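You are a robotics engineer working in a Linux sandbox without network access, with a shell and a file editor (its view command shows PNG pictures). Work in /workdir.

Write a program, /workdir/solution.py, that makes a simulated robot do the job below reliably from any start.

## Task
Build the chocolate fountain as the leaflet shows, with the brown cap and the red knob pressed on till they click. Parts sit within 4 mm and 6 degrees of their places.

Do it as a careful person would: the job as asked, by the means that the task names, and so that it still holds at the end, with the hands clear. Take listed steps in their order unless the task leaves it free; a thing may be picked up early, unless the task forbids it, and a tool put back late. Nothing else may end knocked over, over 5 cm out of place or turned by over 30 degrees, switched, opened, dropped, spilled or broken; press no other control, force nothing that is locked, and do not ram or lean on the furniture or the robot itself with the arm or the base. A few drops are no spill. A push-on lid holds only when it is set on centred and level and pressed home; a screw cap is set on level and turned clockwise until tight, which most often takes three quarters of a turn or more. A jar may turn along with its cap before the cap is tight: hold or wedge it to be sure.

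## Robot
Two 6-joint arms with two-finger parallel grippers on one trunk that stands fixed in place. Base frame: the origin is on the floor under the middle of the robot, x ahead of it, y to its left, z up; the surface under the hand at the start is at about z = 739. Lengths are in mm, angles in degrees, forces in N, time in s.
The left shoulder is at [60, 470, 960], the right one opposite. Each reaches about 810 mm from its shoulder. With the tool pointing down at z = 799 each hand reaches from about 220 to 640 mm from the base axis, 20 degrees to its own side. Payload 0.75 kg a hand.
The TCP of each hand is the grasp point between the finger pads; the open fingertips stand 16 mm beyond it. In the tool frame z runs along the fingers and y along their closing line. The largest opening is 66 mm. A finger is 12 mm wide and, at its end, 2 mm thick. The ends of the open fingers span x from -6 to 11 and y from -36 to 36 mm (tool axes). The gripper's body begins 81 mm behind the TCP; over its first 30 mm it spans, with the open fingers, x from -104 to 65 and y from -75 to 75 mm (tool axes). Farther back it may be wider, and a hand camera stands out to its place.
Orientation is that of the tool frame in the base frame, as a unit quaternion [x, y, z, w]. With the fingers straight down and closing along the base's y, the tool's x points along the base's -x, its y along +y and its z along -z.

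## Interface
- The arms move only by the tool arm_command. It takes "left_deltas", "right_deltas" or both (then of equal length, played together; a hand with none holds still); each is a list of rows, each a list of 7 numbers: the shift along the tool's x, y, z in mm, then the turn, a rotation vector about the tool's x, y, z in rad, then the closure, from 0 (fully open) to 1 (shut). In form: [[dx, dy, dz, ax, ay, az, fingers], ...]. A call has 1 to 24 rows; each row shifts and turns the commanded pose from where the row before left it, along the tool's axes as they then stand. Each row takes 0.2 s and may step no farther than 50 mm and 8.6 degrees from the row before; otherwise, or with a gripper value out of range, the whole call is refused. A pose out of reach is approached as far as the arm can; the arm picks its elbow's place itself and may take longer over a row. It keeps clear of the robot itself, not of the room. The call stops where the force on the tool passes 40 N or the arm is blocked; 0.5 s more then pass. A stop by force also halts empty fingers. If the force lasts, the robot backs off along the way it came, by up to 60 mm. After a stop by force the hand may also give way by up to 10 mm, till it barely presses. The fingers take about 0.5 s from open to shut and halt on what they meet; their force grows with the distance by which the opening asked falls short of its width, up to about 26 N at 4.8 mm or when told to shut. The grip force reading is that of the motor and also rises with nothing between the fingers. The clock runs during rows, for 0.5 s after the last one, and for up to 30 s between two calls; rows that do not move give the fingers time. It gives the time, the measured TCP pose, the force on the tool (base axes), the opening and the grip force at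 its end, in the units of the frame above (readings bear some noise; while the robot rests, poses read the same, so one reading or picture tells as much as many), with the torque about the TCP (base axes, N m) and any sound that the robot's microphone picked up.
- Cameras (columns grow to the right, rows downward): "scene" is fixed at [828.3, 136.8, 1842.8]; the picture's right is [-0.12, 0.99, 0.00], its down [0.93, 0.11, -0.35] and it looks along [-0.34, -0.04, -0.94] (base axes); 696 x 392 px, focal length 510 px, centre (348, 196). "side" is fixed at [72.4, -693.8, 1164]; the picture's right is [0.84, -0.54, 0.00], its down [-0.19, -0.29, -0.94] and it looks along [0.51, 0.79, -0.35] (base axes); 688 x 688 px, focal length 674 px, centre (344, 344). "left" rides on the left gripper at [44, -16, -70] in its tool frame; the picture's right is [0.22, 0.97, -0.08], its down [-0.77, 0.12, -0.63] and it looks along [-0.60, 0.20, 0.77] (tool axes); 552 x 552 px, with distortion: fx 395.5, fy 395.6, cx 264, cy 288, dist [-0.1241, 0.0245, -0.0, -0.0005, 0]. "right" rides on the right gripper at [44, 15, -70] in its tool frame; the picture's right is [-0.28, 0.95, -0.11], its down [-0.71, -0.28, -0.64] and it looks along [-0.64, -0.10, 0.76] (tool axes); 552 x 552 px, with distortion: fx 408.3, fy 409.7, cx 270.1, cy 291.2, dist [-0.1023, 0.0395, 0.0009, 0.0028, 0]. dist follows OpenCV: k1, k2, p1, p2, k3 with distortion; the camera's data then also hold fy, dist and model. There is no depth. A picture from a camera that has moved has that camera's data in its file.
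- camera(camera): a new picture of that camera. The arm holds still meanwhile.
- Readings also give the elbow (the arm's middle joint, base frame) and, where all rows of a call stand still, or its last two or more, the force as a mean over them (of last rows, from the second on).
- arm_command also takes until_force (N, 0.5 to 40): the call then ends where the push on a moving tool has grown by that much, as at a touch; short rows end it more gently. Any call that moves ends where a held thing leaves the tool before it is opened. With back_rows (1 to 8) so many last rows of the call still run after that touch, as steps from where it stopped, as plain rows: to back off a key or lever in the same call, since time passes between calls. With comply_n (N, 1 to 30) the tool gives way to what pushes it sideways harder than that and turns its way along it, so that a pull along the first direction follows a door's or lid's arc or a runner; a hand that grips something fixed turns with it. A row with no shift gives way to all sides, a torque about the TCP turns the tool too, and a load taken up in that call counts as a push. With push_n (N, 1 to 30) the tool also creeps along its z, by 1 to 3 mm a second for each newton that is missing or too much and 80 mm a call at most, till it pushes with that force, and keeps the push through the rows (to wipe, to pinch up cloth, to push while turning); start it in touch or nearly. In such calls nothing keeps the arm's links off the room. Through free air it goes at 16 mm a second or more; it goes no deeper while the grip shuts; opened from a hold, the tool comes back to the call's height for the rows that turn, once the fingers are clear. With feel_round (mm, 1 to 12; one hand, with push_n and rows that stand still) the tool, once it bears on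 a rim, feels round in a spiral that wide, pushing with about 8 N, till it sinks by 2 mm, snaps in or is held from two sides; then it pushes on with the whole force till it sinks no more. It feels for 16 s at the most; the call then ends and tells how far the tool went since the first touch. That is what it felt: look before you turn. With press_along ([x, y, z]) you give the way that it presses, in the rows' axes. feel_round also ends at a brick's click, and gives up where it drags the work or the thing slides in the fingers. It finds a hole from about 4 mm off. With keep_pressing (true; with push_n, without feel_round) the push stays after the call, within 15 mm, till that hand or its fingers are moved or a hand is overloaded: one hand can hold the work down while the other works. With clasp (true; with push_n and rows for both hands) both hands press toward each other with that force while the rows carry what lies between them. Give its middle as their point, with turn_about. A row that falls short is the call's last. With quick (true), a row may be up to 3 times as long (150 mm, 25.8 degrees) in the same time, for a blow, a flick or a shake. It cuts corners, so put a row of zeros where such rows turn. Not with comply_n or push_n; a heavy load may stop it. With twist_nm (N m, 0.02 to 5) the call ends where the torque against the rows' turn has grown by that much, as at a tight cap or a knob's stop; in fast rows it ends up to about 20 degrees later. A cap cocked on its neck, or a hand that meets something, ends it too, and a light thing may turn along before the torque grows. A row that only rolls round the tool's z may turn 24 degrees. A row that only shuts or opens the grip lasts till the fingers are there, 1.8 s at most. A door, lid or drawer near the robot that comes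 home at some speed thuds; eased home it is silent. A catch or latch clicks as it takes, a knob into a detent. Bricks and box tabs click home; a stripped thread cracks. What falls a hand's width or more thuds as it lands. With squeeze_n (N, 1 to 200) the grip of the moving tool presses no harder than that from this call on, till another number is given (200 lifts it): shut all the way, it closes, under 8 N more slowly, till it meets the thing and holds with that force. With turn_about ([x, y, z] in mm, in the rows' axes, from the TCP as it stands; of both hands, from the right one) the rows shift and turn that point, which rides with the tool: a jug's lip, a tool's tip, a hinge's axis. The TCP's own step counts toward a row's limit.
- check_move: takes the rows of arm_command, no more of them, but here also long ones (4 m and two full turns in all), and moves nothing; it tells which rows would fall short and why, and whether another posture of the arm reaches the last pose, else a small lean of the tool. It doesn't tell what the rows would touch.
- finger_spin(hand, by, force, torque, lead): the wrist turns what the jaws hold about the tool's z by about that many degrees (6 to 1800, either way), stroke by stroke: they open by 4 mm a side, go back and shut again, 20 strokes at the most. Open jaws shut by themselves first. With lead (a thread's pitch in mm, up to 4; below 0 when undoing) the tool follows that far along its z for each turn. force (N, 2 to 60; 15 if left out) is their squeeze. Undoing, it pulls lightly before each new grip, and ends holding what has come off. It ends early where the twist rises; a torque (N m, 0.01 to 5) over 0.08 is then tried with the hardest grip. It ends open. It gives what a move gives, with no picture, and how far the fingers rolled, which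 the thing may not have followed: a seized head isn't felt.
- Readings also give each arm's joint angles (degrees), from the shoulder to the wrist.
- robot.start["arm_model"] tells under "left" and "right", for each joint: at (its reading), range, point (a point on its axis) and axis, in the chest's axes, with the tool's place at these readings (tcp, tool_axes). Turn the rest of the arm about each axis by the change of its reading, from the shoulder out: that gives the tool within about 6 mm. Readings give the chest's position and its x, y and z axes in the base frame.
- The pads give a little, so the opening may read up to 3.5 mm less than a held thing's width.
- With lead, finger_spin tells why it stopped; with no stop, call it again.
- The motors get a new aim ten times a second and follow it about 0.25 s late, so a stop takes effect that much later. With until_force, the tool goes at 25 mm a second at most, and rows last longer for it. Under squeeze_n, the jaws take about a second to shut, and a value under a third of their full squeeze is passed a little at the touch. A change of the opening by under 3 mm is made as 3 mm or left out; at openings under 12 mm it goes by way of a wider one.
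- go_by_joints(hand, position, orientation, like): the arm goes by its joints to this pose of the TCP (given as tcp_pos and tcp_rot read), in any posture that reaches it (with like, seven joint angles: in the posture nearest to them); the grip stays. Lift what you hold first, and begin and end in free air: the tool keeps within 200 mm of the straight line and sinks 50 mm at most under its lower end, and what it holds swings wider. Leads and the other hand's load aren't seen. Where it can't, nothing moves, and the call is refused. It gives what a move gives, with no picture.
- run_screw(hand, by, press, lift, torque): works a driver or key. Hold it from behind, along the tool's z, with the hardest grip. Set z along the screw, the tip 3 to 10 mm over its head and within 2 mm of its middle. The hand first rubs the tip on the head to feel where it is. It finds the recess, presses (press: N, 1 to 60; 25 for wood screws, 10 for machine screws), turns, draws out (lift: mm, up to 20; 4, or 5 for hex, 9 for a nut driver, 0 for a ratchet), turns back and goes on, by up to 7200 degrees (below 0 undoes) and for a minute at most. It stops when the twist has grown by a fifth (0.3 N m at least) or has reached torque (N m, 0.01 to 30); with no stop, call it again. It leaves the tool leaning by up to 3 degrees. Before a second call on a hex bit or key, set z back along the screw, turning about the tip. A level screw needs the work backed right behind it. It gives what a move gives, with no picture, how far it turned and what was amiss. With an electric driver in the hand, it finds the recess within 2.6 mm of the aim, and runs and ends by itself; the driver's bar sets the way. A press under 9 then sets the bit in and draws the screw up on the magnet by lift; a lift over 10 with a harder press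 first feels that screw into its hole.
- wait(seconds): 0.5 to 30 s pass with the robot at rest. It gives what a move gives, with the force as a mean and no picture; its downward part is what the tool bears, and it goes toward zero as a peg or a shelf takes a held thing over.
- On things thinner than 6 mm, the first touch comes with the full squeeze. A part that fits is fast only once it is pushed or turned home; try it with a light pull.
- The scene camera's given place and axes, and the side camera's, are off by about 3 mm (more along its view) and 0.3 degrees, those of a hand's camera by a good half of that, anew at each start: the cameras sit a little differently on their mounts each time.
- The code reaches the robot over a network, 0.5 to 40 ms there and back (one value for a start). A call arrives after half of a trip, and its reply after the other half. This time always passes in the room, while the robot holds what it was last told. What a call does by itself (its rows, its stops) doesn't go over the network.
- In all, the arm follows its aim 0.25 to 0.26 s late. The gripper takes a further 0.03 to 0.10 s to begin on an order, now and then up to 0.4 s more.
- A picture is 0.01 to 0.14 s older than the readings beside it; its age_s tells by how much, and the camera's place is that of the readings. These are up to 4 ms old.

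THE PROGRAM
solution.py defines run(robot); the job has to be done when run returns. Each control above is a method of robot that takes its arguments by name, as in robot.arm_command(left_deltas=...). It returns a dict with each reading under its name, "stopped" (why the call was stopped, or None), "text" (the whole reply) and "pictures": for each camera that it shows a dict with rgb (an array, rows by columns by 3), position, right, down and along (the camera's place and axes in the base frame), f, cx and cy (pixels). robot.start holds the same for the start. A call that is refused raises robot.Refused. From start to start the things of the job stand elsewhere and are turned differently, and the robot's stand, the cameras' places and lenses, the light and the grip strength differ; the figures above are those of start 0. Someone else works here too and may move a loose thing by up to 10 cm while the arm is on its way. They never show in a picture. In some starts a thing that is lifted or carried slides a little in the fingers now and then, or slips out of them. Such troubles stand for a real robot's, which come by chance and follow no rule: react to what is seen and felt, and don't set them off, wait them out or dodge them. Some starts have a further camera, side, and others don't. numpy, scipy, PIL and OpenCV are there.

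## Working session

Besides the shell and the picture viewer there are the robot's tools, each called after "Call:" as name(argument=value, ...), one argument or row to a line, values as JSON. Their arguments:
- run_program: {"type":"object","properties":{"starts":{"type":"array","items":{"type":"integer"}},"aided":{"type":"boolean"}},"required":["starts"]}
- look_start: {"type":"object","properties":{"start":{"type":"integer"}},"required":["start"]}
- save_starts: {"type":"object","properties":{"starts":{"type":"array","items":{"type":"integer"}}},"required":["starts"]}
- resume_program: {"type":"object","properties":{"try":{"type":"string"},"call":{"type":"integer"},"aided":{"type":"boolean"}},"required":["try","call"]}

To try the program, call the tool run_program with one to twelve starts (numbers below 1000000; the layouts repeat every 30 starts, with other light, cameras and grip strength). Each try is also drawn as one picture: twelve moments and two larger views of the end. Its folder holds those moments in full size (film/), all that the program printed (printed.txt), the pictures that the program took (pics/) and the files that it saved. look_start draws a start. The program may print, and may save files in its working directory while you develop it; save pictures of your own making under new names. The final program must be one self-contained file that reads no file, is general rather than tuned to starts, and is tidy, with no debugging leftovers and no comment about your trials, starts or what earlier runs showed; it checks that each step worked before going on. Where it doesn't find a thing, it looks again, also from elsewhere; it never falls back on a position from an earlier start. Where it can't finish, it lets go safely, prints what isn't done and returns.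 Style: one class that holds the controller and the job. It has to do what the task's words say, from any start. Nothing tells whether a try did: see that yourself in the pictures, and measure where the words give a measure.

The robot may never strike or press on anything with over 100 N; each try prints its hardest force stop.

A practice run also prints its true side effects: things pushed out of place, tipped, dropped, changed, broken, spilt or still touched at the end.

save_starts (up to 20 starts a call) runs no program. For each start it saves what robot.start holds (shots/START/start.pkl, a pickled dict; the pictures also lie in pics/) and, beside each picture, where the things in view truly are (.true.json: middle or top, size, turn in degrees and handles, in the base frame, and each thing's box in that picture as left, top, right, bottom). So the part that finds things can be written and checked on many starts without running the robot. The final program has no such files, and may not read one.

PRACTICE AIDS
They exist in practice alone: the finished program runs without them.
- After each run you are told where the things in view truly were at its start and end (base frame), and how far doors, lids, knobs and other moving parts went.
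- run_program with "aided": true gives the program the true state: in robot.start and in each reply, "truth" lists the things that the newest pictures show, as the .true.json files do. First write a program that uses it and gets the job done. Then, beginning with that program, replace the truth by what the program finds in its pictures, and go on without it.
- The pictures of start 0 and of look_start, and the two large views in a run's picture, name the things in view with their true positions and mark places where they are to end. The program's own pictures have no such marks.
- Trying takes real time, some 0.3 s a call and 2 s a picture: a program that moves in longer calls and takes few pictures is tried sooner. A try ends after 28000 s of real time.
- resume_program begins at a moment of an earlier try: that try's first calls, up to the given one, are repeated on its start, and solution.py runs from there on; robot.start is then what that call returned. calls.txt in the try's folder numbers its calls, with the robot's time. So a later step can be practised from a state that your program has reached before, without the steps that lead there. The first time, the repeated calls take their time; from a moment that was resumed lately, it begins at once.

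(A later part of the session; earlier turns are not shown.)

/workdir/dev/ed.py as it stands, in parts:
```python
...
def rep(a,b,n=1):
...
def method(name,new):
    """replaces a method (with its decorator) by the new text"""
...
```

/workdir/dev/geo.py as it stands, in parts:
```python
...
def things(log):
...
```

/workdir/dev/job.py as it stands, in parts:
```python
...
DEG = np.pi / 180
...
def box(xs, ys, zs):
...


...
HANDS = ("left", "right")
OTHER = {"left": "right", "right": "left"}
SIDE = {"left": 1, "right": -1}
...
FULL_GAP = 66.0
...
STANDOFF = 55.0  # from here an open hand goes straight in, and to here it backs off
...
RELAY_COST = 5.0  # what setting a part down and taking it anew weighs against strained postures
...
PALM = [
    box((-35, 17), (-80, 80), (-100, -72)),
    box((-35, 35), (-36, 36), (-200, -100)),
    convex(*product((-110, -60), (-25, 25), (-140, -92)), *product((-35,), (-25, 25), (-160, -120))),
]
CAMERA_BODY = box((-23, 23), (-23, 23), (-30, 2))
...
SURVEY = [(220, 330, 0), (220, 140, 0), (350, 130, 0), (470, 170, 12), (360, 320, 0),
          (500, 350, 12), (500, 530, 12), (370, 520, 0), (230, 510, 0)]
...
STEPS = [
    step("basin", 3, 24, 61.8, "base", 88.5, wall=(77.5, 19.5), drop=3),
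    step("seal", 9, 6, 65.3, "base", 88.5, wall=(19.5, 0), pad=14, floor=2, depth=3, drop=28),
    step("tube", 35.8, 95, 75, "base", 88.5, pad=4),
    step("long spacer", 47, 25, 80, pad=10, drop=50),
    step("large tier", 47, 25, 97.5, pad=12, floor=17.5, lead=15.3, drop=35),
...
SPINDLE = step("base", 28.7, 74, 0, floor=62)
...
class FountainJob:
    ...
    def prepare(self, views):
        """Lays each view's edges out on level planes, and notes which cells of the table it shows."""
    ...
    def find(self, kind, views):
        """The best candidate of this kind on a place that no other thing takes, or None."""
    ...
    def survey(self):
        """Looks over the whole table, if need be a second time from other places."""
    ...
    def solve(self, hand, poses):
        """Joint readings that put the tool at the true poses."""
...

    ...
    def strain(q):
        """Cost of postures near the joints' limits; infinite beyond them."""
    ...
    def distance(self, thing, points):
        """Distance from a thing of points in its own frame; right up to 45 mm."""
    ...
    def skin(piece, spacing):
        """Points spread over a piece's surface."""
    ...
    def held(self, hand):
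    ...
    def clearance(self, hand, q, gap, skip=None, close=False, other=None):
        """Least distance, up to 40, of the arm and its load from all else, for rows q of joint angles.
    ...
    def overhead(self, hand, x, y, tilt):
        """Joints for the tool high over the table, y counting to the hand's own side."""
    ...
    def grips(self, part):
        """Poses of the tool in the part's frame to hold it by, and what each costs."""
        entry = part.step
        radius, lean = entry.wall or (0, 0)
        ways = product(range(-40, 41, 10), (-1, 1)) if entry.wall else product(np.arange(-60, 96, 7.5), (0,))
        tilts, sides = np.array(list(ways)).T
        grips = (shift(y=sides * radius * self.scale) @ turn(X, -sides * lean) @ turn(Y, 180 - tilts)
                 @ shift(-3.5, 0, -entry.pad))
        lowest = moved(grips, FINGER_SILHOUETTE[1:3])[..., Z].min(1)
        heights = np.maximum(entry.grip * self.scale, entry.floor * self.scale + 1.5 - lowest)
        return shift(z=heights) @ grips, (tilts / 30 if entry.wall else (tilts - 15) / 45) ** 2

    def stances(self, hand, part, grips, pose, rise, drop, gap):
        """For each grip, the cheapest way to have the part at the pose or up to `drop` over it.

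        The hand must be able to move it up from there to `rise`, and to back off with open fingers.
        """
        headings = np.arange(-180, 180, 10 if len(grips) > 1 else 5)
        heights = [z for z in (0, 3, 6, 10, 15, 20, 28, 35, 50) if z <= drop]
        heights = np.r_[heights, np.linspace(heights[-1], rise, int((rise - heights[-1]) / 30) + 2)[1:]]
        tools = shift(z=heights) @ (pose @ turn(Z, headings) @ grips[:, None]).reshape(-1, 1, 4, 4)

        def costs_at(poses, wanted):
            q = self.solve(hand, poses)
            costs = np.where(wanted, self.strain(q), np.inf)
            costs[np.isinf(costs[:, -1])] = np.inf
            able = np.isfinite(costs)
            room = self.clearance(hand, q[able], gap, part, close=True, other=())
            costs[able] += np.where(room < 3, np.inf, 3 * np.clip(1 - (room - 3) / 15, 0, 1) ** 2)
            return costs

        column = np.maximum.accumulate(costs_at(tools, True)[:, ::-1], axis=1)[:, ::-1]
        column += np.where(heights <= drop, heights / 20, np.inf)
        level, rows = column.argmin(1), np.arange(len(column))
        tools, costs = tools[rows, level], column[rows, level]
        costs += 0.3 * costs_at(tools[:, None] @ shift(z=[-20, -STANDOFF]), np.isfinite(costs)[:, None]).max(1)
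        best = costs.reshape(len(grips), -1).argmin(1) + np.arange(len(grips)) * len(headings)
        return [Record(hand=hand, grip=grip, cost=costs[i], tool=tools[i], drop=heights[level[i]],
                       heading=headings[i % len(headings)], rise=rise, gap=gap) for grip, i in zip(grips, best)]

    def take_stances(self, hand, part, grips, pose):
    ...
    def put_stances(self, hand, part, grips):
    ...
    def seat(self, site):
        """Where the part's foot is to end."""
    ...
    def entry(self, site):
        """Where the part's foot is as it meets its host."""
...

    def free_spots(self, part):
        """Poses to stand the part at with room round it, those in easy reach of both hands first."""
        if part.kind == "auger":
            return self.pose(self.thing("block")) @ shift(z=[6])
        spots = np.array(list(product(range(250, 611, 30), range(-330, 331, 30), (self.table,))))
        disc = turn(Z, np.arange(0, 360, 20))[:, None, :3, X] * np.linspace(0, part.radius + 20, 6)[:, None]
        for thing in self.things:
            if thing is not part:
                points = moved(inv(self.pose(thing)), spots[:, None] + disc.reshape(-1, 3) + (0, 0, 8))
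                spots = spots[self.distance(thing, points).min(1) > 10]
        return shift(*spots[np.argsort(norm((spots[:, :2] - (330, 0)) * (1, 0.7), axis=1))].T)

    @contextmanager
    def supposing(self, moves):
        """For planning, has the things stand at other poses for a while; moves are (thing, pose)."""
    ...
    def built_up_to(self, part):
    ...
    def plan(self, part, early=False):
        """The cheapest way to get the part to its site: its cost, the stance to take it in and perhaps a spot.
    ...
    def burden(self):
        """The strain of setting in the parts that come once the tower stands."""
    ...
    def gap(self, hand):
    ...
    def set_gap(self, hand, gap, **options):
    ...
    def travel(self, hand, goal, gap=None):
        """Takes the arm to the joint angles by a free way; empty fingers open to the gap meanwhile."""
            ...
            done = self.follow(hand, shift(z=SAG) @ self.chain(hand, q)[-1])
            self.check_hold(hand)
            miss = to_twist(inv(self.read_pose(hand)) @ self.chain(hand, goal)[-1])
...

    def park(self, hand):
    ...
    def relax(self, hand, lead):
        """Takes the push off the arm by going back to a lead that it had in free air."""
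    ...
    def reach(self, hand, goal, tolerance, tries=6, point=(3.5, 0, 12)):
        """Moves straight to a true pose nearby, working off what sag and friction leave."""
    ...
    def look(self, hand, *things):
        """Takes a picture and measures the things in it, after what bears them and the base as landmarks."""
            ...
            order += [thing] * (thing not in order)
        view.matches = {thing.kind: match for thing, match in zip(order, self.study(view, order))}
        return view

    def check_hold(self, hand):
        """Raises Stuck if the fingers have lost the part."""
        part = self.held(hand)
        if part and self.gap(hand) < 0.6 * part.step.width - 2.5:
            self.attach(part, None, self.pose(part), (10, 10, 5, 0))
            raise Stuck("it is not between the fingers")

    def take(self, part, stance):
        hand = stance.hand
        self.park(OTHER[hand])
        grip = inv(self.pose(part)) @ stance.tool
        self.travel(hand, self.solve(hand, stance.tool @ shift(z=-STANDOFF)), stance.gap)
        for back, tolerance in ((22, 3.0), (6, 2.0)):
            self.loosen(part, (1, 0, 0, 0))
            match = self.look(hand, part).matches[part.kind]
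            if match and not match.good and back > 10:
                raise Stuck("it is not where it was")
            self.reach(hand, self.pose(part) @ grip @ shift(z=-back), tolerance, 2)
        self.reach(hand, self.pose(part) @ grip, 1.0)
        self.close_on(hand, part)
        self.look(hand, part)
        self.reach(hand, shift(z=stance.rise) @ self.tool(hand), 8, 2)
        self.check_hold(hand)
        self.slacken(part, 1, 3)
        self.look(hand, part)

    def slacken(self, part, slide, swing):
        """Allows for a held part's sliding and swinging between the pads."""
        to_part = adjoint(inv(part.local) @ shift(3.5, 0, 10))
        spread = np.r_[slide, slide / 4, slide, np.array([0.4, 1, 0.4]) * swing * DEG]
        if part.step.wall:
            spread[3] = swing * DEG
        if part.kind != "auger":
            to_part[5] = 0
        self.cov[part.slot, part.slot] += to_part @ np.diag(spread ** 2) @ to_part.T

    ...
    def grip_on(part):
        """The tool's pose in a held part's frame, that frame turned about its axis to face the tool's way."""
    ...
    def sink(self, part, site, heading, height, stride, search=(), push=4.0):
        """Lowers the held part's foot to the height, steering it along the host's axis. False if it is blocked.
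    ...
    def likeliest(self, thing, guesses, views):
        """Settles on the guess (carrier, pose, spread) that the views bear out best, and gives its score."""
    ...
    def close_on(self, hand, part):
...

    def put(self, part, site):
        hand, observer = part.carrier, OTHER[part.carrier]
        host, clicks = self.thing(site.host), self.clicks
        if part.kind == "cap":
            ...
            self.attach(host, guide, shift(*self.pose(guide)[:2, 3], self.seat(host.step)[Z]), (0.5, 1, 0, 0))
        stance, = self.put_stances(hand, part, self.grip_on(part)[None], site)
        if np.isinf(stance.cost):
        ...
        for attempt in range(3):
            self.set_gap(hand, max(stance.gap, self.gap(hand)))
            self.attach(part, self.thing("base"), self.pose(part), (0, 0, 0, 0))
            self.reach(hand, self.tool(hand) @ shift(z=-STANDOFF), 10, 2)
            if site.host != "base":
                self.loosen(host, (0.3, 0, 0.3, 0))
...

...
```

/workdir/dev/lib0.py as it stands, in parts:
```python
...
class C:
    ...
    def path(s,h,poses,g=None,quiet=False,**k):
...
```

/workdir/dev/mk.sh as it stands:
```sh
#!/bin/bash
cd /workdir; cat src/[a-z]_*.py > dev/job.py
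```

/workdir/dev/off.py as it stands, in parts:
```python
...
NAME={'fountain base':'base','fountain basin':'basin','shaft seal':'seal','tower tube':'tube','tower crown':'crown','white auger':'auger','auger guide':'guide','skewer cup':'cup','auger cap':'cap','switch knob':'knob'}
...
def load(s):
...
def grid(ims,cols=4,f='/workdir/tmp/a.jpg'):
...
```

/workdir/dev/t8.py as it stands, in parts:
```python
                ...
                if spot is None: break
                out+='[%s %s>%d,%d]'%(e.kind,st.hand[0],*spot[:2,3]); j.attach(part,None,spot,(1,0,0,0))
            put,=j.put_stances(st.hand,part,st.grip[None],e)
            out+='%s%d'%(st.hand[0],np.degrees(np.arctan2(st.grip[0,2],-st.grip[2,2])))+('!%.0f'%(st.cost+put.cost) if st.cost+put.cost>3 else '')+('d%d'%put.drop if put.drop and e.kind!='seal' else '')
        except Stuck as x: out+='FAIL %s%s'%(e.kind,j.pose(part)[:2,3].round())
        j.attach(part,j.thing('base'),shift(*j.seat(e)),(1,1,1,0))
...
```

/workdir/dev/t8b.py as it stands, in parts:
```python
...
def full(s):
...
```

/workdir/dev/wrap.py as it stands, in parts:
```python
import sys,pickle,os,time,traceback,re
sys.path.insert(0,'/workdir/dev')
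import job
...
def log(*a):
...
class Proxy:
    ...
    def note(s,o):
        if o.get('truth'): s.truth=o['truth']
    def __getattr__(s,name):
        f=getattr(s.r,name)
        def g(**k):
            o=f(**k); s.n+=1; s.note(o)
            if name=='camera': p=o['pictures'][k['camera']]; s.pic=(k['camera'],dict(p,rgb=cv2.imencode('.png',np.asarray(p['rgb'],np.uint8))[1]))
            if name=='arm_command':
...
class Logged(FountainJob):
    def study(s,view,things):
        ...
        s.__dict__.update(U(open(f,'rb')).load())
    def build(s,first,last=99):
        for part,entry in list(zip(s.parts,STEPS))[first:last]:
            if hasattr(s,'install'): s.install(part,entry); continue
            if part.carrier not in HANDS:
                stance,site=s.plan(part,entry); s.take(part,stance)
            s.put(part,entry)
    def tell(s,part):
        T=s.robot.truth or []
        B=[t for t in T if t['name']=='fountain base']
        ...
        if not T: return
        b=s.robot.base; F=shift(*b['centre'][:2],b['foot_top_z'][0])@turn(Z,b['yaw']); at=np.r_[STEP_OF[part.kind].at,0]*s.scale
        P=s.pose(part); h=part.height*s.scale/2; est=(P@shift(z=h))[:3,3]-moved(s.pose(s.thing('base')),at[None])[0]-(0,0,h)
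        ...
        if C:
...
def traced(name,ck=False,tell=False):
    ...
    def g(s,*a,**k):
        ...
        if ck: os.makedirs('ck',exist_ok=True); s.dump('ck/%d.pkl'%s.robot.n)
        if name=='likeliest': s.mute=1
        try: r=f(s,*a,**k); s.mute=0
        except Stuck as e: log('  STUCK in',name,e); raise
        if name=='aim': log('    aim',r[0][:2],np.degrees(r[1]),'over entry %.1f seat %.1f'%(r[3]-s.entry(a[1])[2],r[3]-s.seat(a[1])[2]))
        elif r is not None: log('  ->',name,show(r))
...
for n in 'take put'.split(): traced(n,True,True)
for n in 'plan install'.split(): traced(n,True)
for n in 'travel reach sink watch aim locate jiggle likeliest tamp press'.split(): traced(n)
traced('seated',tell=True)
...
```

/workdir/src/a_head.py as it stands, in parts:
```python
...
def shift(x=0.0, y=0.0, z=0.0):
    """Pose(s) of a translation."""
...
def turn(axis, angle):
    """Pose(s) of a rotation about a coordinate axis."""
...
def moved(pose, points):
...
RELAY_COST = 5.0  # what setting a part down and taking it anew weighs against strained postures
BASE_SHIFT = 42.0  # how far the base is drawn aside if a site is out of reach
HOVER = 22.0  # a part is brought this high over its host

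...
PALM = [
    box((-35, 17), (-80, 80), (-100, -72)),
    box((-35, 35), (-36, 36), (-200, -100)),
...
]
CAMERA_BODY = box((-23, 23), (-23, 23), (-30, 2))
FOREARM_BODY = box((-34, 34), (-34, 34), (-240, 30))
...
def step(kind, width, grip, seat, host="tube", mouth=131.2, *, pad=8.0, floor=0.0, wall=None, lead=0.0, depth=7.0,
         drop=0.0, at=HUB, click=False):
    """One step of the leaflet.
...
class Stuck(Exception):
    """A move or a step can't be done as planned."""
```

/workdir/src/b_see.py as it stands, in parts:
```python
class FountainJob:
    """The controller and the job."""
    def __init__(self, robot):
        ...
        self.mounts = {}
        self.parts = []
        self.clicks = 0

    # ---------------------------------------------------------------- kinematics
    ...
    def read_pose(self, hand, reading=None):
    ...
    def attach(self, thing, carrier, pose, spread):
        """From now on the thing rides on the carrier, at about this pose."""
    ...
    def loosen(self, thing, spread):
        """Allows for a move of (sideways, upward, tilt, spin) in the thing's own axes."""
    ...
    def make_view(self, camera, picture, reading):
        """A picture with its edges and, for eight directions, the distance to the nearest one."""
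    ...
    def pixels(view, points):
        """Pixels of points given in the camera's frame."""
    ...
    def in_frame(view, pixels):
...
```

```bash
cd /workdir; cat > tmp/e2.py <<'E'
import sys; sys.path.insert(0,'/workdir/dev')
from ed import *
rep("BASE_SHIFT = 42.0  # how far the base is drawn aside if a site is out of reach\n","")
method("arrange",'''
    def in_the_way(self, place):
        """The things that the base would touch at this place."""
        base = self.thing("base")
        return [thing for thing in self.things if thing is not base and
                self.distance(base, moved(inv(place) @ self.pose(thing), self.skin(thing.pieces[0], 8))).min() < 8]

    def arrange(self):
        """Orders the two parts of the last step, and gives a place for the base at which all sites are in reach."""
        base, best = self.thing("base"), (np.inf, self.parts, None)
        orders = self.parts, self.parts[:-2] + self.parts[:-3:-1]
        for (way, toll), bearing in [((0, 0), 0), *product(((42, 8), (65, 20)), range(90, 271, 30))]:
            place = shift(*turn(Z, bearing)[:3, X] * way) @ self.pose(base)
            toll += sum(3 if thing in self.parts else np.inf for thing in self.in_the_way(place) if way)
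            for swapped, self.parts in enumerate(orders):
                if best[0] > toll + 3 * swapped + 2:
                    with self.supposing([(base, place)]):
                        option = toll + 3 * swapped + self.burden(), self.parts, place if way else None
                    best = min(best, option, key=lambda option: option[0])
        _, self.parts, place = best
        return place
''')
method("free_spots",'''
    def free_spots(self, part):
        """Poses to stand the part at with room round it, those in easy reach of both hands first."""
        if part.kind == "auger":
            return self.pose(self.thing("block")) @ shift(z=[6])
        spots = np.array(list(product(range(250, 611, 30), range(-450, 451, 30), (self.table,))))
        disc = turn(Z, np.arange(0, 360, 20))[:, None, :3, X] * np.linspace(0, part.radius + 20, 6)[:, None]
        for thing, pose in [(thing, self.pose(thing)) for thing in self.things if thing is not part] + self.reserved:
            points = moved(inv(pose), spots[:, None] + disc.reshape(-1, 3) + (0, 0, 8))
            spots = spots[self.distance(thing, points).min(1) > 10]
        return shift(*spots[np.argsort(norm((spots[:, :2] - (330, 0)) * (1, 0.7), axis=1))].T)
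''')
rep("        self.parts = []\n","        self.parts = []\n        self.reserved = []\n")
rep('''        stance, = self.put_stances(hand, part, self.grip_on(part)[None], site)''','''        stance, = self.put_stances(hand, part, self.grip_on(part)[None])''')
rep('''    def put(self, part, site):
        hand, observer = part.carrier, OTHER[part.carrier]
''','''    def put(self, part):
        hand, observer, site = part.carrier, OTHER[part.carrier], part.step
''')
method("check_hold",'''
    def check_hold(self, hand):
        """Raises Stuck if the fingers have lost the part."""
        part = self.held(hand)
        if part and self.gap(hand) < 0.6 * part.step.width - 2.5:
            self.lose(part, "it is not between the fingers")

    def lose(self, part, why):
        self.attach(part, None, self.pose(part), (0, 0, 0, 0))
        self.things.remove(part)
        raise Stuck(why)
''')
method("take",'''
    def take(self, part, stance):
        """Grips the part in the stance, and lifts it."""
        hand = stance.hand
        self.park(OTHER[hand])
        grip = inv(self.pose(part)) @ stance.tool
        self.travel(hand, self.solve(hand, stance.tool @ shift(z=-STANDOFF)), stance.gap)
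        for back, tolerance in ((22, 3.0), (6, 2.0)):
            self.loosen(part, (1, 0, 0, 0))
            match = self.look(hand, part).matches[part]
            if match and not match.good and back > 10:
                self.lose(part, "it is not where it was")
            self.reach(hand, self.pose(part) @ grip @ shift(z=-back), tolerance, 2)
        self.reach(hand, self.pose(part) @ grip, 1.0)
        self.close_on(hand, part)
        self.look(hand, part)
        if stance.rise:
            pose = self.pose(part)
            self.reach(hand, shift(z=stance.rise) @ self.tool(hand), 8, 2)
            self.check_hold(hand)
            self.slacken(part, 1, 3)
            view = self.look(hand, part)
            if view.matches[part] and not view.matches[part].good:
                self.likeliest(part, [(None, pose, (2, 0, 0, 0)), (hand, self.pose(part), (2, 3, 6, 0)),
                                      (hand, shift(z=-stance.rise / 2) @ self.pose(part), (2, 10, 4, 0))], [view])
            if not part.carrier:
                raise Stuck("it stays behind")
''')
method("run",'''
    def back_off(self, hand, gap):
        self.set_gap(hand, max(gap, self.gap(hand)))
        self.reach(hand, self.tool(hand) @ shift(z=-STANDOFF), 10, 2)

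    def set_down(self, part, spots):
        """Stands a held part on the first of the spots that its hand can reach."""
        hand = part.carrier
        for spot in spots:
            stance, = self.take_stances(hand, part, self.grip_on(part)[None], spot)
            if np.isfinite(stance.cost):
                break
        else:
            raise Stuck("it can't be set down as it is held")
        self.park(OTHER[hand])
        self.travel(hand, self.solve(hand, shift(z=stance.rise) @ stance.tool))
        self.slacken(part, 1, 2)
        self.look(hand, part)
        site = step(part.kind, 0, 0, 0, "base", 0, at=(inv(self.pose(self.thing("base"))) @ spot)[:2, 3] / self.scale)
        self.sink(part, site, stance.heading, spot[Z, 3] + 10, 12, push=8)
        lead = self.lead(hand)
        self.sink(part, site, stance.heading, spot[Z, 3] - 20, 3, push=3)
        self.relax(hand, lead)
        pose = self.pose(part)
        self.attach(part, None, shift(*pose[:2, 3], spot[Z, 3]) @ turn(Z, np.arctan2(pose[Y, X], pose[X, X]) / DEG),
                    (2, 0, 0, 0))
        self.back_off(hand, stance.gap)
        self.look(hand, part)

    def locate(self, part):
        """Finds a part again that isn't where it was, looking near that place first."""
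        last, views = self.pose(part)[:2, 3], []
        stops = [(hand, x + ahead, y + aside, tilt) for hand, (x, y, tilt), (ahead, aside)
                 in product(HANDS, SURVEY, ((0, 0), (50, -80)))]
        stops.sort(key=lambda stop: norm(last - (stop[1] + 110 + 5 * stop[3], stop[2] * SIDE[stop[0]])))
        for hand, *stop in stops:
            goal = self.overhead(hand, *stop)
            if np.isinf(self.strain(goal)) or self.clearance(hand, goal[None], FULL_GAP, other=())[0] < 30:
                continue
            self.park(OTHER[hand])
            self.travel(hand, goal, FULL_GAP)
            views.append(self.look(hand))
            if len(views) > 1:
                self.prepare(views)
                found = self.find(part.kind, views)
                if found and found.score > 0.55:
                    self.things.append(part)
                    self.attach(part, None, self.pose(found), (4, 0, 0, 0))
                    for view in views:
                        self.study(view, [part])
                    return
        raise Stuck("it is not to be found")

    def install(self, part):
        """Does one step of the leaflet, beginning it anew where something goes wrong."""
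        for _ in range(6):
            if part not in self.things:
                self.locate(part)
            if part.carrier in HANDS:
                self.set_down(part, self.free_spots(part))
            _, stance, spot = self.plan(part)
            if stance is None or np.isinf(stance.cost):
                raise Stuck("no hand can bring it to its place")
            try:
                self.take(part, stance)
                if spot is None:
                    return self.put(part)
                self.set_down(part, [spot])
            except Stuck as trouble:
                print(f"The {part.kind}: {trouble}.")
                if part.carrier not in HANDS:
                    self.back_off(stance.hand, stance.gap)
        raise Stuck("it has gone wrong too often")

    def draw_base(self, place):
        """Slides the base to the place by its spindle, with the fingers closing along the way."""
        base = self.thing("base")
        way, (grips, costs) = place[:3, 3] - self.pose(base)[:3, 3], self.grips(base)
        headings = np.arctan2(way[Y], way[X]) / DEG + np.array([-105, -90, -75, 75, 90, 105])
        tools = (shift(*self.seat(SPINDLE)) @ turn(Z, headings) @ grips[:, None]).reshape(-1, 4, 4)
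        stances = []
        for hand in HANDS:
            total = np.repeat(3 * costs, len(headings))
            for q in self.solve(hand, np.array([tools, tools @ shift(z=-STANDOFF), shift(*way) @ tools])):
                total += self.strain(q) + 30 / (0.1 + self.clearance(hand, q, 56, base, other=()).clip(0))
            stances.append(Record(hand=hand, tool=tools[total.argmin()], cost=total.min(), gap=56, rise=0))
        stance = min(stances, key=lambda stance: stance.cost)
        self.take(base, stance)
        hand, start = stance.hand, self.pose(base)
        tool, lead = self.tool(hand), self.lead(hand)
        for share in np.linspace(0, 1, int(norm(way) / 5))[1:]:
            self.reach(hand, shift(*share * way) @ tool, 3, 2)
        self.relax(hand, lead)
        self.attach(base, None, shift(*(self.tool(hand) - tool)[:2, 3]) @ start, (4, 0.5, 0.1, 8))
        self.back_off(hand, stance.gap)
        self.look(hand)

    def make_room(self):
        """Moves at the outset what would be out of reach once the tower stands."""
        place = self.arrange()
        if place is not None:
            self.reserved = [(self.thing("base"), place)]
            for part in self.in_the_way(place):
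                self.put_by(part)
            self.draw_base(place)
            self.reserved = []
        for part in self.parts:
            with self.built_up_to(part):
                cost = self.plan(part)[0]
            if cost > RELAY_COST + 4 and part.kind != "auger":
                self.put_by(part, cost)

    def put_by(self, part, limit=np.inf):
        cost, stance, spot = self.plan(part, early=True)
        if cost < limit - 1:
            self.take(part, stance)
            self.set_down(part, [spot, *self.free_spots(part)])

    def run(self):
        done = 0
        try:
            self.survey()
            self.make_room()
            for part in self.parts:
                self.install(part)
                done += 1
        except (Stuck, self.robot.Refused) as trouble:
            left = [entry.kind for entry in (self.parts or STEPS)[done:]]
            print(f"Stopped at the {left[0]}: {trouble}. Not done: {', '.join(left)}.")
        for hand in HANDS:
            with suppress(Stuck, self.robot.Refused):
                if self.held(hand):
                    self.set_down(self.held(hand), self.free_spots(self.held(hand)))
                self.park(hand)
''')
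rep("view.matches = {thing.kind: match for thing, match in zip(order, self.study(view, order))}","view.matches = dict(zip(order, self.study(view, order)))")
rep('''            self.set_gap(hand, max(stance.gap, self.gap(hand)))
            self.attach(part, self.thing("base"), self.pose(part), (0, 0, 0, 0))
            self.reach(hand, self.tool(hand) @ shift(z=-STANDOFF), 10, 2)
''','''            self.attach(part, self.thing("base"), self.pose(part), (0, 0, 0, 0))
            self.back_off(hand, stance.gap)
''')
E
python tmp/e2.py; dev/mk.sh; python - <<'E'
s=open('/workdir/dev/wrap.py').read()
a=s.index("    def build(s"); b=s.index("    def tell(s")
s=s[:a]+'''    def build(s,first,last=99):
        for part in s.parts[first:last]:
            if part.carrier in HANDS:
                try: s.put(part); continue
                except Stuck: pass
            s.install(part)
        for h in HANDS: s.park(h)
'''+s[b:]
s=s.replace("STEP_OF[part.kind]","part.step").replace("for n in 'plan install'.split(): traced(n,True)","for n in 'install locate make_room draw_base set_down'.split(): traced(n,True)").replace("aim locate jiggle","aim plan jiggle")
s=s.replace("""        if o.get('truth'): s.truth=o['truth']""","""        if o.get('truth'):
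            s.truth=o['truth']; K=s.__dict__.setdefault('known',{})
            for t in s.truth:
                old=K.setdefault(t['name'],[]); c=np.array(t['centre'])
                if len(old)>=1+(t['name']=='short spacer') and min(norm(c-x) for x in old)>4 and NAME.get(t['name'],t['name'])!=s.__dict__.get('busy'): log('  MOVED',t['name'],min(old,key=lambda x:norm(c-x)),c,t['tilt'])
                if not old or min(norm(c-x) for x in old)>1: old.append(c)""")
s=s.replace("        if name=='likeliest': s.mute=1\n","        if name=='likeliest': s.mute=1\n        if name in ('close_on','put'): s.robot.busy=a[-1].kind\n        if name in ('locate','take'): s.robot.busy=None\n").replace("aim plan jiggle","aim plan close_on jiggle")
open('/workdir/dev/wrap.py','w').write(s)
E
cat > dev/t8c.py <<'E'
from t8b import *
for s in map(int,sys.argv[1:]):
    j=full(s); out=['%2d'%s]; t0=time.time()
    def put_by(part,limit=np.inf):
        c,st,spot=j.plan(part,early=True)
        if c<limit-1: out.append('{%s %.0f>%.0f %s %d,%d}'%(part.kind,limit,c,st.hand[0],*spot[:2,3])); j.attach(part,None,spot,(1,0,0,0))
    def draw_base(P): out.append('BASE%s'%(P-j.pose(j.thing('base')))[:2,3].round()); j.attach(j.thing('base'),None,P,(1,0,0,0))
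    j.put_by=put_by; j.draw_base=draw_base; j.make_room(); out.append('%.0fs'%(time.time()-t0))
    for part in j.parts:
        for _ in range(3):
            c,st,spot=j.plan(part)
            if spot is None: break
            out.append('[%s %s>%d,%d]'%(part.kind,st.hand[0],*spot[:2,3])); j.attach(part,None,spot,(1,0,0,0))
        out.append('FAIL %s%s'%(part.kind,j.pose(part)[:2,3].round()) if c>99 else '%s%d'%(st.hand[0],np.degrees(np.arctan2(st.grip[0,2],-st.grip[2,2])))+('!%.0f'%c if c>4 else ''))
        j.attach(part,j.thing('base'),shift(*j.seat(part.step)),(1,1,1,0))
    print(*out,flush=True)
E
cd dev; export OMP_NUM_THREADS=1; (timeout 560 python t8c.py 0 4 8 20 24 26 28 12 16 > ../tmp/o1 & timeout 560 python t8c.py 21 23 1 3 5 7 9 17 27 29 > ../tmp/o2; wait); sort -n ../tmp/o1 ../tmp/o2
```

```text
 0 {guide inf>9 l 340,-60} 10s l0 l0 l15 [long spacer r>340,90] l45 [large tier r>250,-150] l45 l7 l52 l29 [small tier r>250,-60] l29 l15 l29 l15 l15 r45 r22
 1 6s l-21 l-40!4 l52 r45 r37 l45!4 r29 r29 r29 r29 l67 l52!5 r37 l45!4 [cup r>310,0] l29
 3 7s l0 l0 l15 l45 r37 l15 r37 l22 r37 r37 l29 l15 l22 r29 FAIL knob[576.  92.]
 4 6s l0 l20 l29 l45 r45 l29 r37 l29 r37 r37 l45 r37 FAIL cap[600.   4.] r22 r22
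 5 {cap inf>8 r 340,-60} 7s l0 l-10 l22 r45 r37 l22 r29 l22 r29 l22 l45 l29 l29 r15 r22
 7 6s l0 l20 l29 r37 r45 r37 r37 l29 r37 l29 l45 l29 FAIL cap[627.  47.] r29 r22
 8 6s l0 l20 l29 l45 r37 l29 r29 r29 r29 FAIL crown[737. 215.] l52 r37 r37 r15 r22
 9 5s l0 l20 l29 l45 r52 l29 r52 [short spacer r>310,0] l29 r52 l29 l52 l37 l37 r52 r29
12 9s l0 l-10 l15 l37 l22 l7 l52 l15 [small tier r>310,-60] l15 [crown r>310,0] l15 l22 l7 l15 r29 l15
16 4s l0 l40!5 l45 l45 r45 l45 r45 r45 r52 l45 l67 l45 r45 r29 [knob l>340,0] r22
17 7s l0 l0 l15 l45 l37 r45 r52 l15 r52 FAIL crown[600.  34.] l37 l22 l29 r22 l45
20 7s l0 l0 l15 l45 l45 l15 r52 l45 r52 FAIL crown[618. 104.] l37 r52!5 l22 r29 l37
21 {basin inf>5 l 280,0} {short spacer inf>5 l 430,0} BASE[-56.  32.] 29s l0 l0 l15 l45 l45 [short spacer r>340,0] l22 [medium tier r>310,0] l15 l15 [small tier r>340,0] l15 l15 l22 l22 l37 [cup r>340,0] l15 r45
23 5s l0 l9 l37 l22 r52 l22 r52 l-44!7 r52 l22 l45 l37 l37 r22 r37
24 BASE[-36. -21.] {knob inf>12 l 280,-60} 23s l0 l-10 l29 l45 r45 l22 r45 l15 r45 l29 l22 l15 l22 [cup r>340,-30] l15 r45!6
26 BASE[-36. -21.] 23s r21 [seal l>310,0] r0 l74!5 [long spacer l>310,30] r45 r22 r22 r15 [short spacer l>340,0] r15 r15 r15 l90!8 [guide l>340,0] r22 r22 r29 l45
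27 8s l0 l29 l37 r45 r22 r-37 r22 l37 r15 l37 l52 l45 FAIL cap[561. -30.] r15 r-7
28 10s l0 l0 l15 l45 l22 l7 [medium tier r>340,-90] l22 l37 [small tier r>340,-60] l15 l37 l15 l29 [cap r>310,-30] l15 r37 r22
29 {knob inf>14 r 280,-210} 14s l0 l-19 l15 l45 l22 r45 r45 l-7 r45 l22 l22 l-44!7 l22 l45!7 [cup r>340,-30] l15
```

```bash
cd /workdir/dev; export OMP_NUM_THREADS=1; cat > t23.py <<'E'
from t8b import *
for s,k in ((3,'knob'),(4,'cap'),(7,'cap'),(8,'crown'),(17,'crown'),(20,'crown'),(27,'cap')):
    j=full(s); p=j.thing(k); g,c=j.grips(p); out=[s,k,j.pose(p)[:2,3]]
    for i in (0,2,3,5,9,j.parts.index(p)):
        with j.built_up_to(j.parts[i]): out.append('%d:%.0f/%.0f'%(i,*[min(x.cost for x in j.take_stances(h,p,g,j.pose(p))) for h in HANDS]))
    out.append([(t.kind,(j.pose(t)-j.pose(p))[:2,3].round()) for t in j.things if t is not p and norm((j.pose(t)-j.pose(p))[:2,3])<170])
    print(*out,j.plan(p,True)[0])
E
python t23.py
```

```text
3 knob [576.  92.] 0:inf/inf 2:inf/inf 3:inf/inf 5:inf/inf 9:inf/inf 14:inf/inf [('base', array([-126.,  -72.])), ('short spacer', array([-116.,   90.])), ('block', array([ 4., 90.])), ('auger', array([ 4., 90.]))] inf
4 cap [600.   4.] 0:inf/inf 2:inf/inf 3:inf/inf 5:inf/inf 9:inf/inf 12:inf/inf [('base', array([-115.,  -38.])), ('cup', array([   9., -158.]))] inf
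7 cap [627.  47.] 0:inf/inf 2:inf/inf 3:inf/inf 5:inf/inf 9:inf/inf 12:inf/inf [('base', array([-141.,  -70.]))] inf
8 crown [737. 215.] 0:inf/inf 2:inf/inf 3:inf/inf 5:inf/inf 9:inf/inf 9:inf/inf [('block', array([-103.,  -57.])), ('auger', array([-103.,  -57.]))] inf
17 crown [600.  34.] 0:inf/inf 2:inf/inf 3:inf/inf 5:inf/inf 9:inf/inf 9:inf/inf [('base', array([-115.,   21.]))] inf
20 crown [618. 104.] 0:inf/inf 2:inf/inf 3:inf/inf 5:inf/inf 9:inf/inf 9:inf/inf [('base', array([-135.,  -34.]))] inf
27 cap [561. -30.] 0:inf/inf 2:inf/inf 3:inf/inf 5:inf/inf 9:inf/inf 12:inf/inf [('base', array([-159.,  -20.])), ('short spacer', array([ -8., -79.]))] inf
```

```bash
cd /workdir/dev; export OMP_NUM_THREADS=1; cat > t23.py <<'E'
from t8b import *
for s,k in ((3,'knob'),(4,'cap'),(7,'cap'),(8,'crown'),(17,'crown'),(20,'crown'),(27,'cap')):
    j=full(s); p=j.thing(k); g,c=j.grips(p); H=np.arange(-180,180,5); T=(j.pose(p)@turn(Z,H)@g[:,None]).reshape(-1,4,4); out=[s,k]
    for h in HANDS:
        q=j.solve(h,T); ok=np.flatnonzero(np.isfinite(j.strain(q)))
        if not len(ok): out.append(h+' none'); continue
        r=j.clearance(h,q[ok],min(66,p.step.width+26),p,close=True,other=()); i=ok[r.argmax()]
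        out.append('%s n%d room %.1f tilt %.0f head %d q %s'%(h,len(ok),r.max(),-60+7.5*(i//len(H)),H[i%len(H)],q[i].round()))
    print(*out)
E
python t23.py
```

```text
3 knob left n301 room 1.3 tilt 15 head 30 q [-34.  69.  33.  -8.  65.  32.] right none
4 cap left n65 room 0.0 tilt -45 head -160 q [ -35.   69.   43.  -41.   33. -122.] right n53 room 0.0 tilt -45 head -70 q [  46.   68.   46.  -33.   27. -135.]
7 cap left n89 room 0.0 tilt -45 head -180 q [ -36.   63.   56.  -14.   16. -163.] right none
8 crown left n55 room 4.3 tilt 45 head 65 q [-17.  69.  41. -25.  29.  34.] right none
17 crown left n129 room 0.0 tilt -45 head 100 q [ -31.   67.   46.  -47.   40. -109.] right n7 room 0.0 tilt 52 head 35 q [43. 69. 45. -0. 14.  0.]
20 crown left n201 room 0.0 tilt -45 head -140 q [-22.  69.  45. -50.  51. -94.] right none
27 cap left n85 room 0.0 tilt -45 head -175 q [-47.  63.  55.  23.  18. 150.] right n218 room 0.0 tilt -45 head -145 q [ 53.  69.  44. -50.  53. -94.]
```

```bash
cd /workdir/dev; export OMP_NUM_THREADS=1; cat > t24.py <<'E'
from off import *
ims=[]
for s in range(30):
    st=pickle.load(open(f'/workdir/shots/{s}/start.pkl','rb'))
    if 'side' not in st['pictures']: continue
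    j=FountainJob(Record(start=st)); v=j.make_view('side',st['pictures']['side'],st)
    for h in HANDS:
        C=j.make_view(h,st['pictures'][h],st).given; P=moved(inv(v.pose)@C,np.zeros((1,3))); p=j.pixels(v,P)[0]
        if not j.in_frame(v,p): continue
        r=70*v.focal[0]/P[0,2]; k=200/r
        im=cv2.resize((255*(v.rgb[:,:,::-1]/255.)**.45).astype(np.uint8),None,fx=k,fy=k,interpolation=cv2.INTER_CUBIC)
        for a,b in CAMERA_BODY.edges:
            for u in j.pixels(v,moved(inv(v.pose)@C,np.linspace(a,b,12))): cv2.circle(im,tuple(((u+.5)*k).astype(int)),1,(0,255,255),-1)
        ims.append((P[0,2],cv2.getRectSubPix(im,(400,400),tuple(map(float,p*k)))))
ims.sort(key=lambda x:x[0]); print([round(i[0]) for i in ims]); grid([i[1] for i in ims[:8]])
E
python t24.py
```

```text
[650, 651, 662, 675, 680, 687, 709, 715, 728, 729, 731, 736, 744, 747, 762, 770, 773, 787, 798, 810, 835, 836, 847, 877, 879, 891, 913, 945, 946, 947, 977, 978, 985, 987, 1009, 1015, 1015, 1028, 1028, 1040, 1056, 1060, 1066, 1071, 1089, 1094, 1101, 1119, 1144, 1159, 1169, 1190, 1210, 1214, 1237, 1312, 1317, 1435, 1539, 1870]
```

View /workdir/tmp/a.jpg

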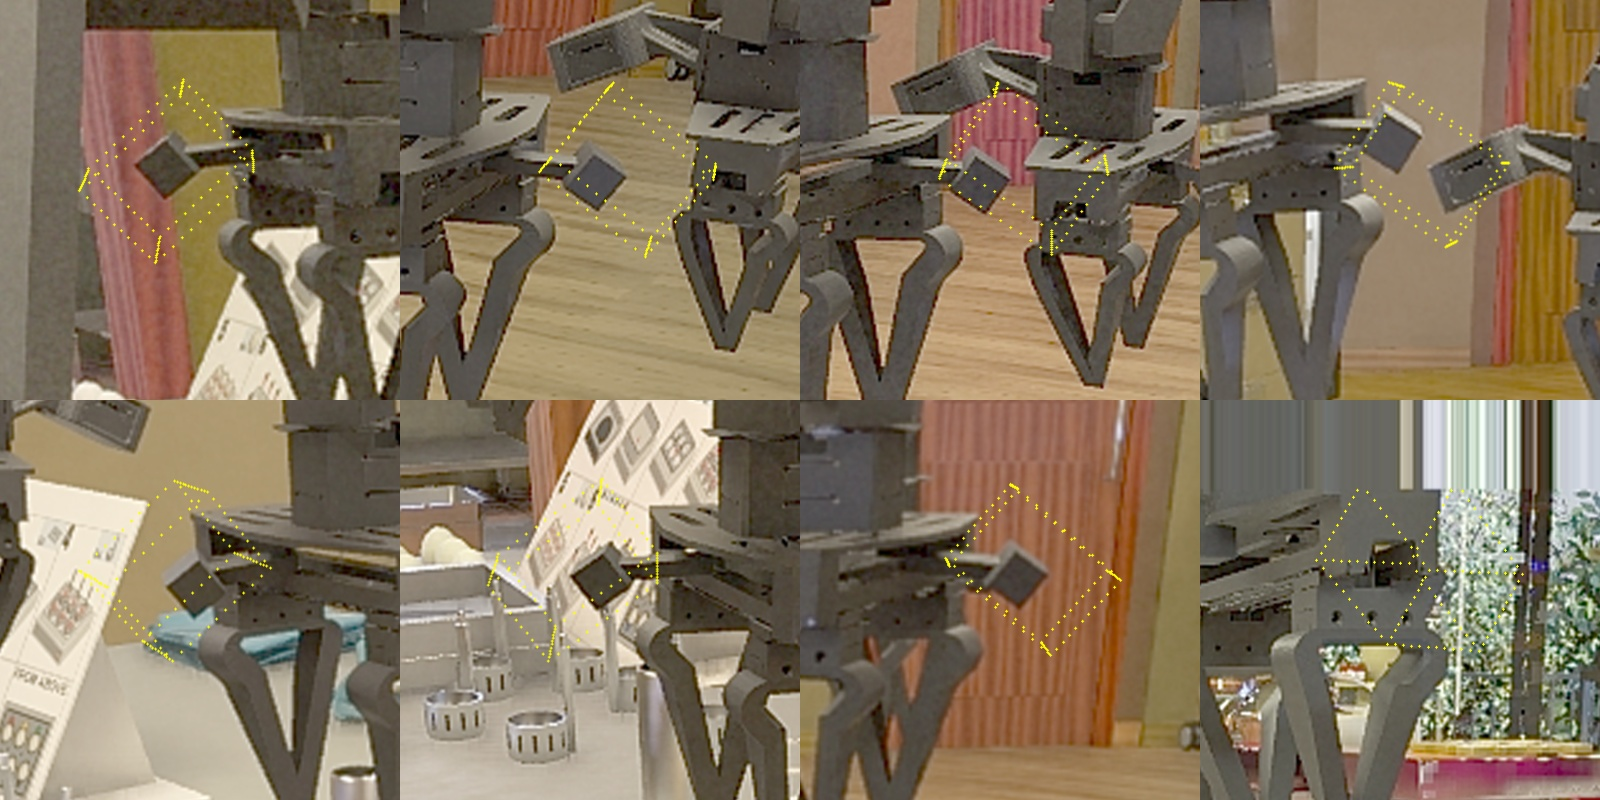

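```bash
cd /workdir; python - <<'E'
import sys; sys.path.insert(0,'/workdir/dev')
from ed import *
rep("CAMERA_BODY = box((-23, 23), (-23, 23), (-30, 2))","CAMERA_BODY = box((-9, 9), (-9, 9), (-22, -2))")
E
dev/mk.sh; cd dev; export OMP_NUM_THREADS=1; python t23.py; cat > t24.py <<'E'
from off import *
ims=[]
for s in range(30):
    st=pickle.load(open(f'/workdir/shots/{s}/start.pkl','rb'))
    if 'side' not in st['pictures']: continue
    j=FountainJob(Record(start=st)); v=j.make_view('side',st['pictures']['side'],st)
    for h in HANDS:
        C=j.make_view(h,st['pictures'][h],st).given; T=j.read_pose(h); P=moved(inv(v.pose)@T,np.array([[-15,0,-90.]])); p=j.pixels(v,P)[0]
        if not j.in_frame(v,p): continue
        r=125*v.focal[0]/P[0,2]; k=250/r
        im=cv2.resize((255*(v.rgb[:,:,::-1]/255.)**.45).astype(np.uint8),None,fx=k,fy=k,interpolation=cv2.INTER_CUBIC)
        for pc,F in [(CAMERA_BODY,C)]+[(x,T) for x in PALM]:
          for a,b in pc.edges:
            for u in j.pixels(v,moved(inv(v.pose)@F,np.linspace(a,b,16))): cv2.circle(im,tuple(((u+.5)*k).astype(int)),1,(0,255,255),-1)
        ims.append((P[0,2],cv2.getRectSubPix(im,(500,500),tuple(map(float,p*k)))))
ims.sort(key=lambda x:x[0]); grid([i[1] for i in ims[1:7]],3)
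E
python t24.py
```

```text
3 knob left n301 room 5.0 tilt 22 head 105 q [-42.  68.  36.  20.  63. -61.] right none
4 cap left n65 room 0.0 tilt -45 head -160 q [ -35.   69.   43.  -41.   33. -122.] right n53 room 0.0 tilt -45 head -70 q [  46.   68.   46.  -33.   27. -135.]
7 cap left n89 room 0.0 tilt -45 head -180 q [ -36.   63.   56.  -14.   16. -163.] right none
8 crown left n55 room 5.9 tilt 52 head 55 q [-14.  69.  44. -54.  29.  69.] right none
17 crown left n129 room 0.0 tilt -45 head 100 q [ -31.   67.   46.  -47.   40. -109.] right n7 room 0.0 tilt 52 head 35 q [43. 69. 45. -0. 14.  0.]
20 crown left n201 room 5.0 tilt 22 head 80 q [-32.  68.  36.  -4.  54.   9.] right none
27 cap left n85 room 0.0 tilt -45 head -175 q [-47.  63.  55.  23.  18. 150.] right n218 room 1.9 tilt 22 head 65 q [44. 69. 34. -9. 56. 24.]
```

View /workdir/tmp/a.jpg

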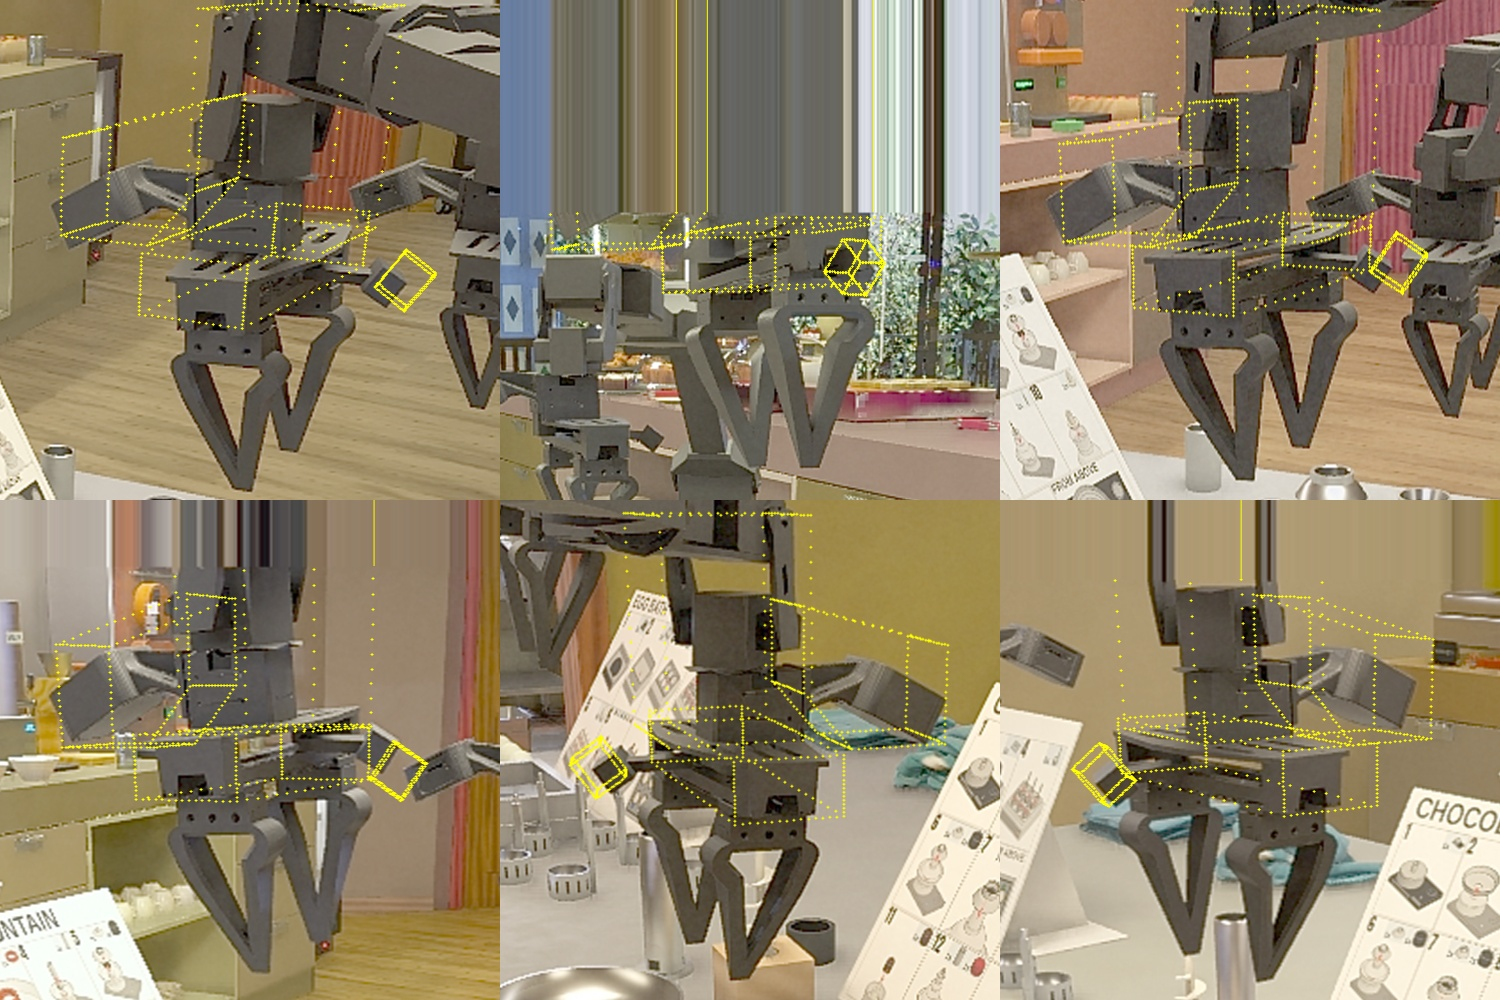

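```bash
cd /workdir; python - <<'E'
import sys; sys.path.insert(0,'/workdir/dev')
from ed import *
rep("box((-35, 17), (-80, 80), (-100, -72))","box((-24, 19), (-76, 76), (-100, -72))")
rep("headings = np.arange(-180, 180, 10 if len(grips) > 1 else 5)","headings = np.arange(-180, 180, 3)")
rep("""        column = np.maximum.accumulate(costs_at(tools, True)[:, ::-1], axis=1)[:, ::-1]
""","""        tried = np.isfinite(self.strain(self.solve(hand, tools[:, -1])))
        tried &= np.cumsum(tried) % (1 + tried.sum() // 250) == 0
        column = np.maximum.accumulate(costs_at(tools, tried[:, None])[:, ::-1], axis=1)[:, ::-1]
""")
method("burden",'''
    def take_cost(self, part):
        """The least strain of taking the part, now or when its turn has come."""
        def now():
            return min(stance.cost for hand in HANDS
                       for stance in self.take_stances(hand, part, self.grips(part)[0], self.pose(part)))

        with self.built_up_to(part):
            later = now()
        return later if later < RELAY_COST else min(later, RELAY_COST + now())

    def burden(self, hemmed):
        """The strain of taking the hemmed-in parts, and of setting in those that come once the tower stands."""
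        total = sum(map(self.take_cost, hemmed))
        for part in self.parts[-3:]:
            with self.built_up_to(part):
                if np.isfinite(total):
                    total += min(stance.cost for hand in HANDS
                                 for stance in self.put_stances(hand, part, self.grips(part)[0]))
        return total + self.plan(self.thing("auger"))[0] if np.isfinite(total) else total
''')
rep("self.burden(), self.parts","self.burden(hemmed), self.parts")
rep("""        orders = self.parts, self.parts[:-2] + self.parts[:-3:-1]
""","""        orders = self.parts, self.parts[:-2] + self.parts[:-3:-1]
        hemmed = [part for part in self.parts if self.take_cost(part) > 2 * RELAY_COST]
""")
E
dev/mk.sh; cd dev; export OMP_NUM_THREADS=1;  (timeout 560 python t8c.py 0 4 8 20 24 26 23  > ../tmp/o1 & timeout 560 python t8c.py 21 1 3 5 7 17 27 29 > ../tmp/o2; wait); sort -n ../tmp/o1 ../tmp/o2
```

```text
 0 {guide inf>6 l 340,-60} 8s l0 l0 l15 r60 r60 l7 r60 l29 r60 l15 l29 l15 l15 r45 r22
 1 7s l-21 l-40!4 l52 r45 r37 l52 r29 r29 r29 r29 l67 l52 r37 l52 [cup r>310,0] l29
 3 {knob inf>9 l 310,0} 8s l0 l0 l15 l45 r37 l15 r37 l22 r37 r37 l29 l15 l22 r29 r22
 4 BASE[-36.  21.] {cap inf>11 r 310,-60} 15s l0 l9 l22 l45 r45 l29 r37 l22 r37 r37 l37 r37 l22 r22 r29
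 5 {cap inf>8 r 340,-60} 9s l0 l-10 l22 r45 r45 l29 r29 l22 r29 l22 l45 l29 l29 r15 r22
 7 {knob inf>5 r 340,30} BASE[-36. -21.] 15s l0 l20 l29 r45 r45 r29 r29 l29 r29 l29 l45 l29 l45 r22 r22
 8 7s l0 l20 l29 l45 r37 l29 r29 r29 r29 l52!4 l52 r37 r37 r15 r22
17 {cap inf>5 l 310,30} BASE[-42.   0.] {crown inf>7 l 310,120} 15s l0 l0 l15 l45 l45 r45 r45 l7 r45 l22 l29 l15 l15 r22 l7
20 {crown inf>10 l 340,0} 9s l0 l0 l15 l45 l45 l15 r52 l52 r52 l15 l37 r60 l22 r29 l-37
21 {basin inf>5 l 280,0} {short spacer inf>5 l 430,0} BASE[-56.  32.] 17s l0 l0 l15 l45 l45 r60!6 r60 l15 r60 l15 l22 l22 l37 [cup r>340,0] l15 r45
23 8s l0 l9 l37 l45 r52 l22 r52 l52 r52 l22 l45 l37 l37 r22 r37
24 32s l0 l-10 l29 l45 r52 l29 r52 l15 r52 l29 l22 l15 l15 l52 FAIL knob[286.  95.]
26 BASE[-36. -21.] 19s r21 [seal l>310,0] r0 l67!5 [long spacer l>310,30] r45 r15 r15 r15 [short spacer l>340,0] r15 r15 r15 l90!8 [guide l>340,0] r22 r29 r29 l45
27 BASE[-36. -21.] 16s l0 l29 l37 r45 r7 r-37 r15 l37 r15 l45 l52 l45 l52 r15 r-7
29 {knob inf>10 l 280,240} 11s l0 l-19 l15 l45 r45 r45 r45 l-7 r45 l7 l22 l-44!7 l22 [cup r>340,-30] l7 l7
```

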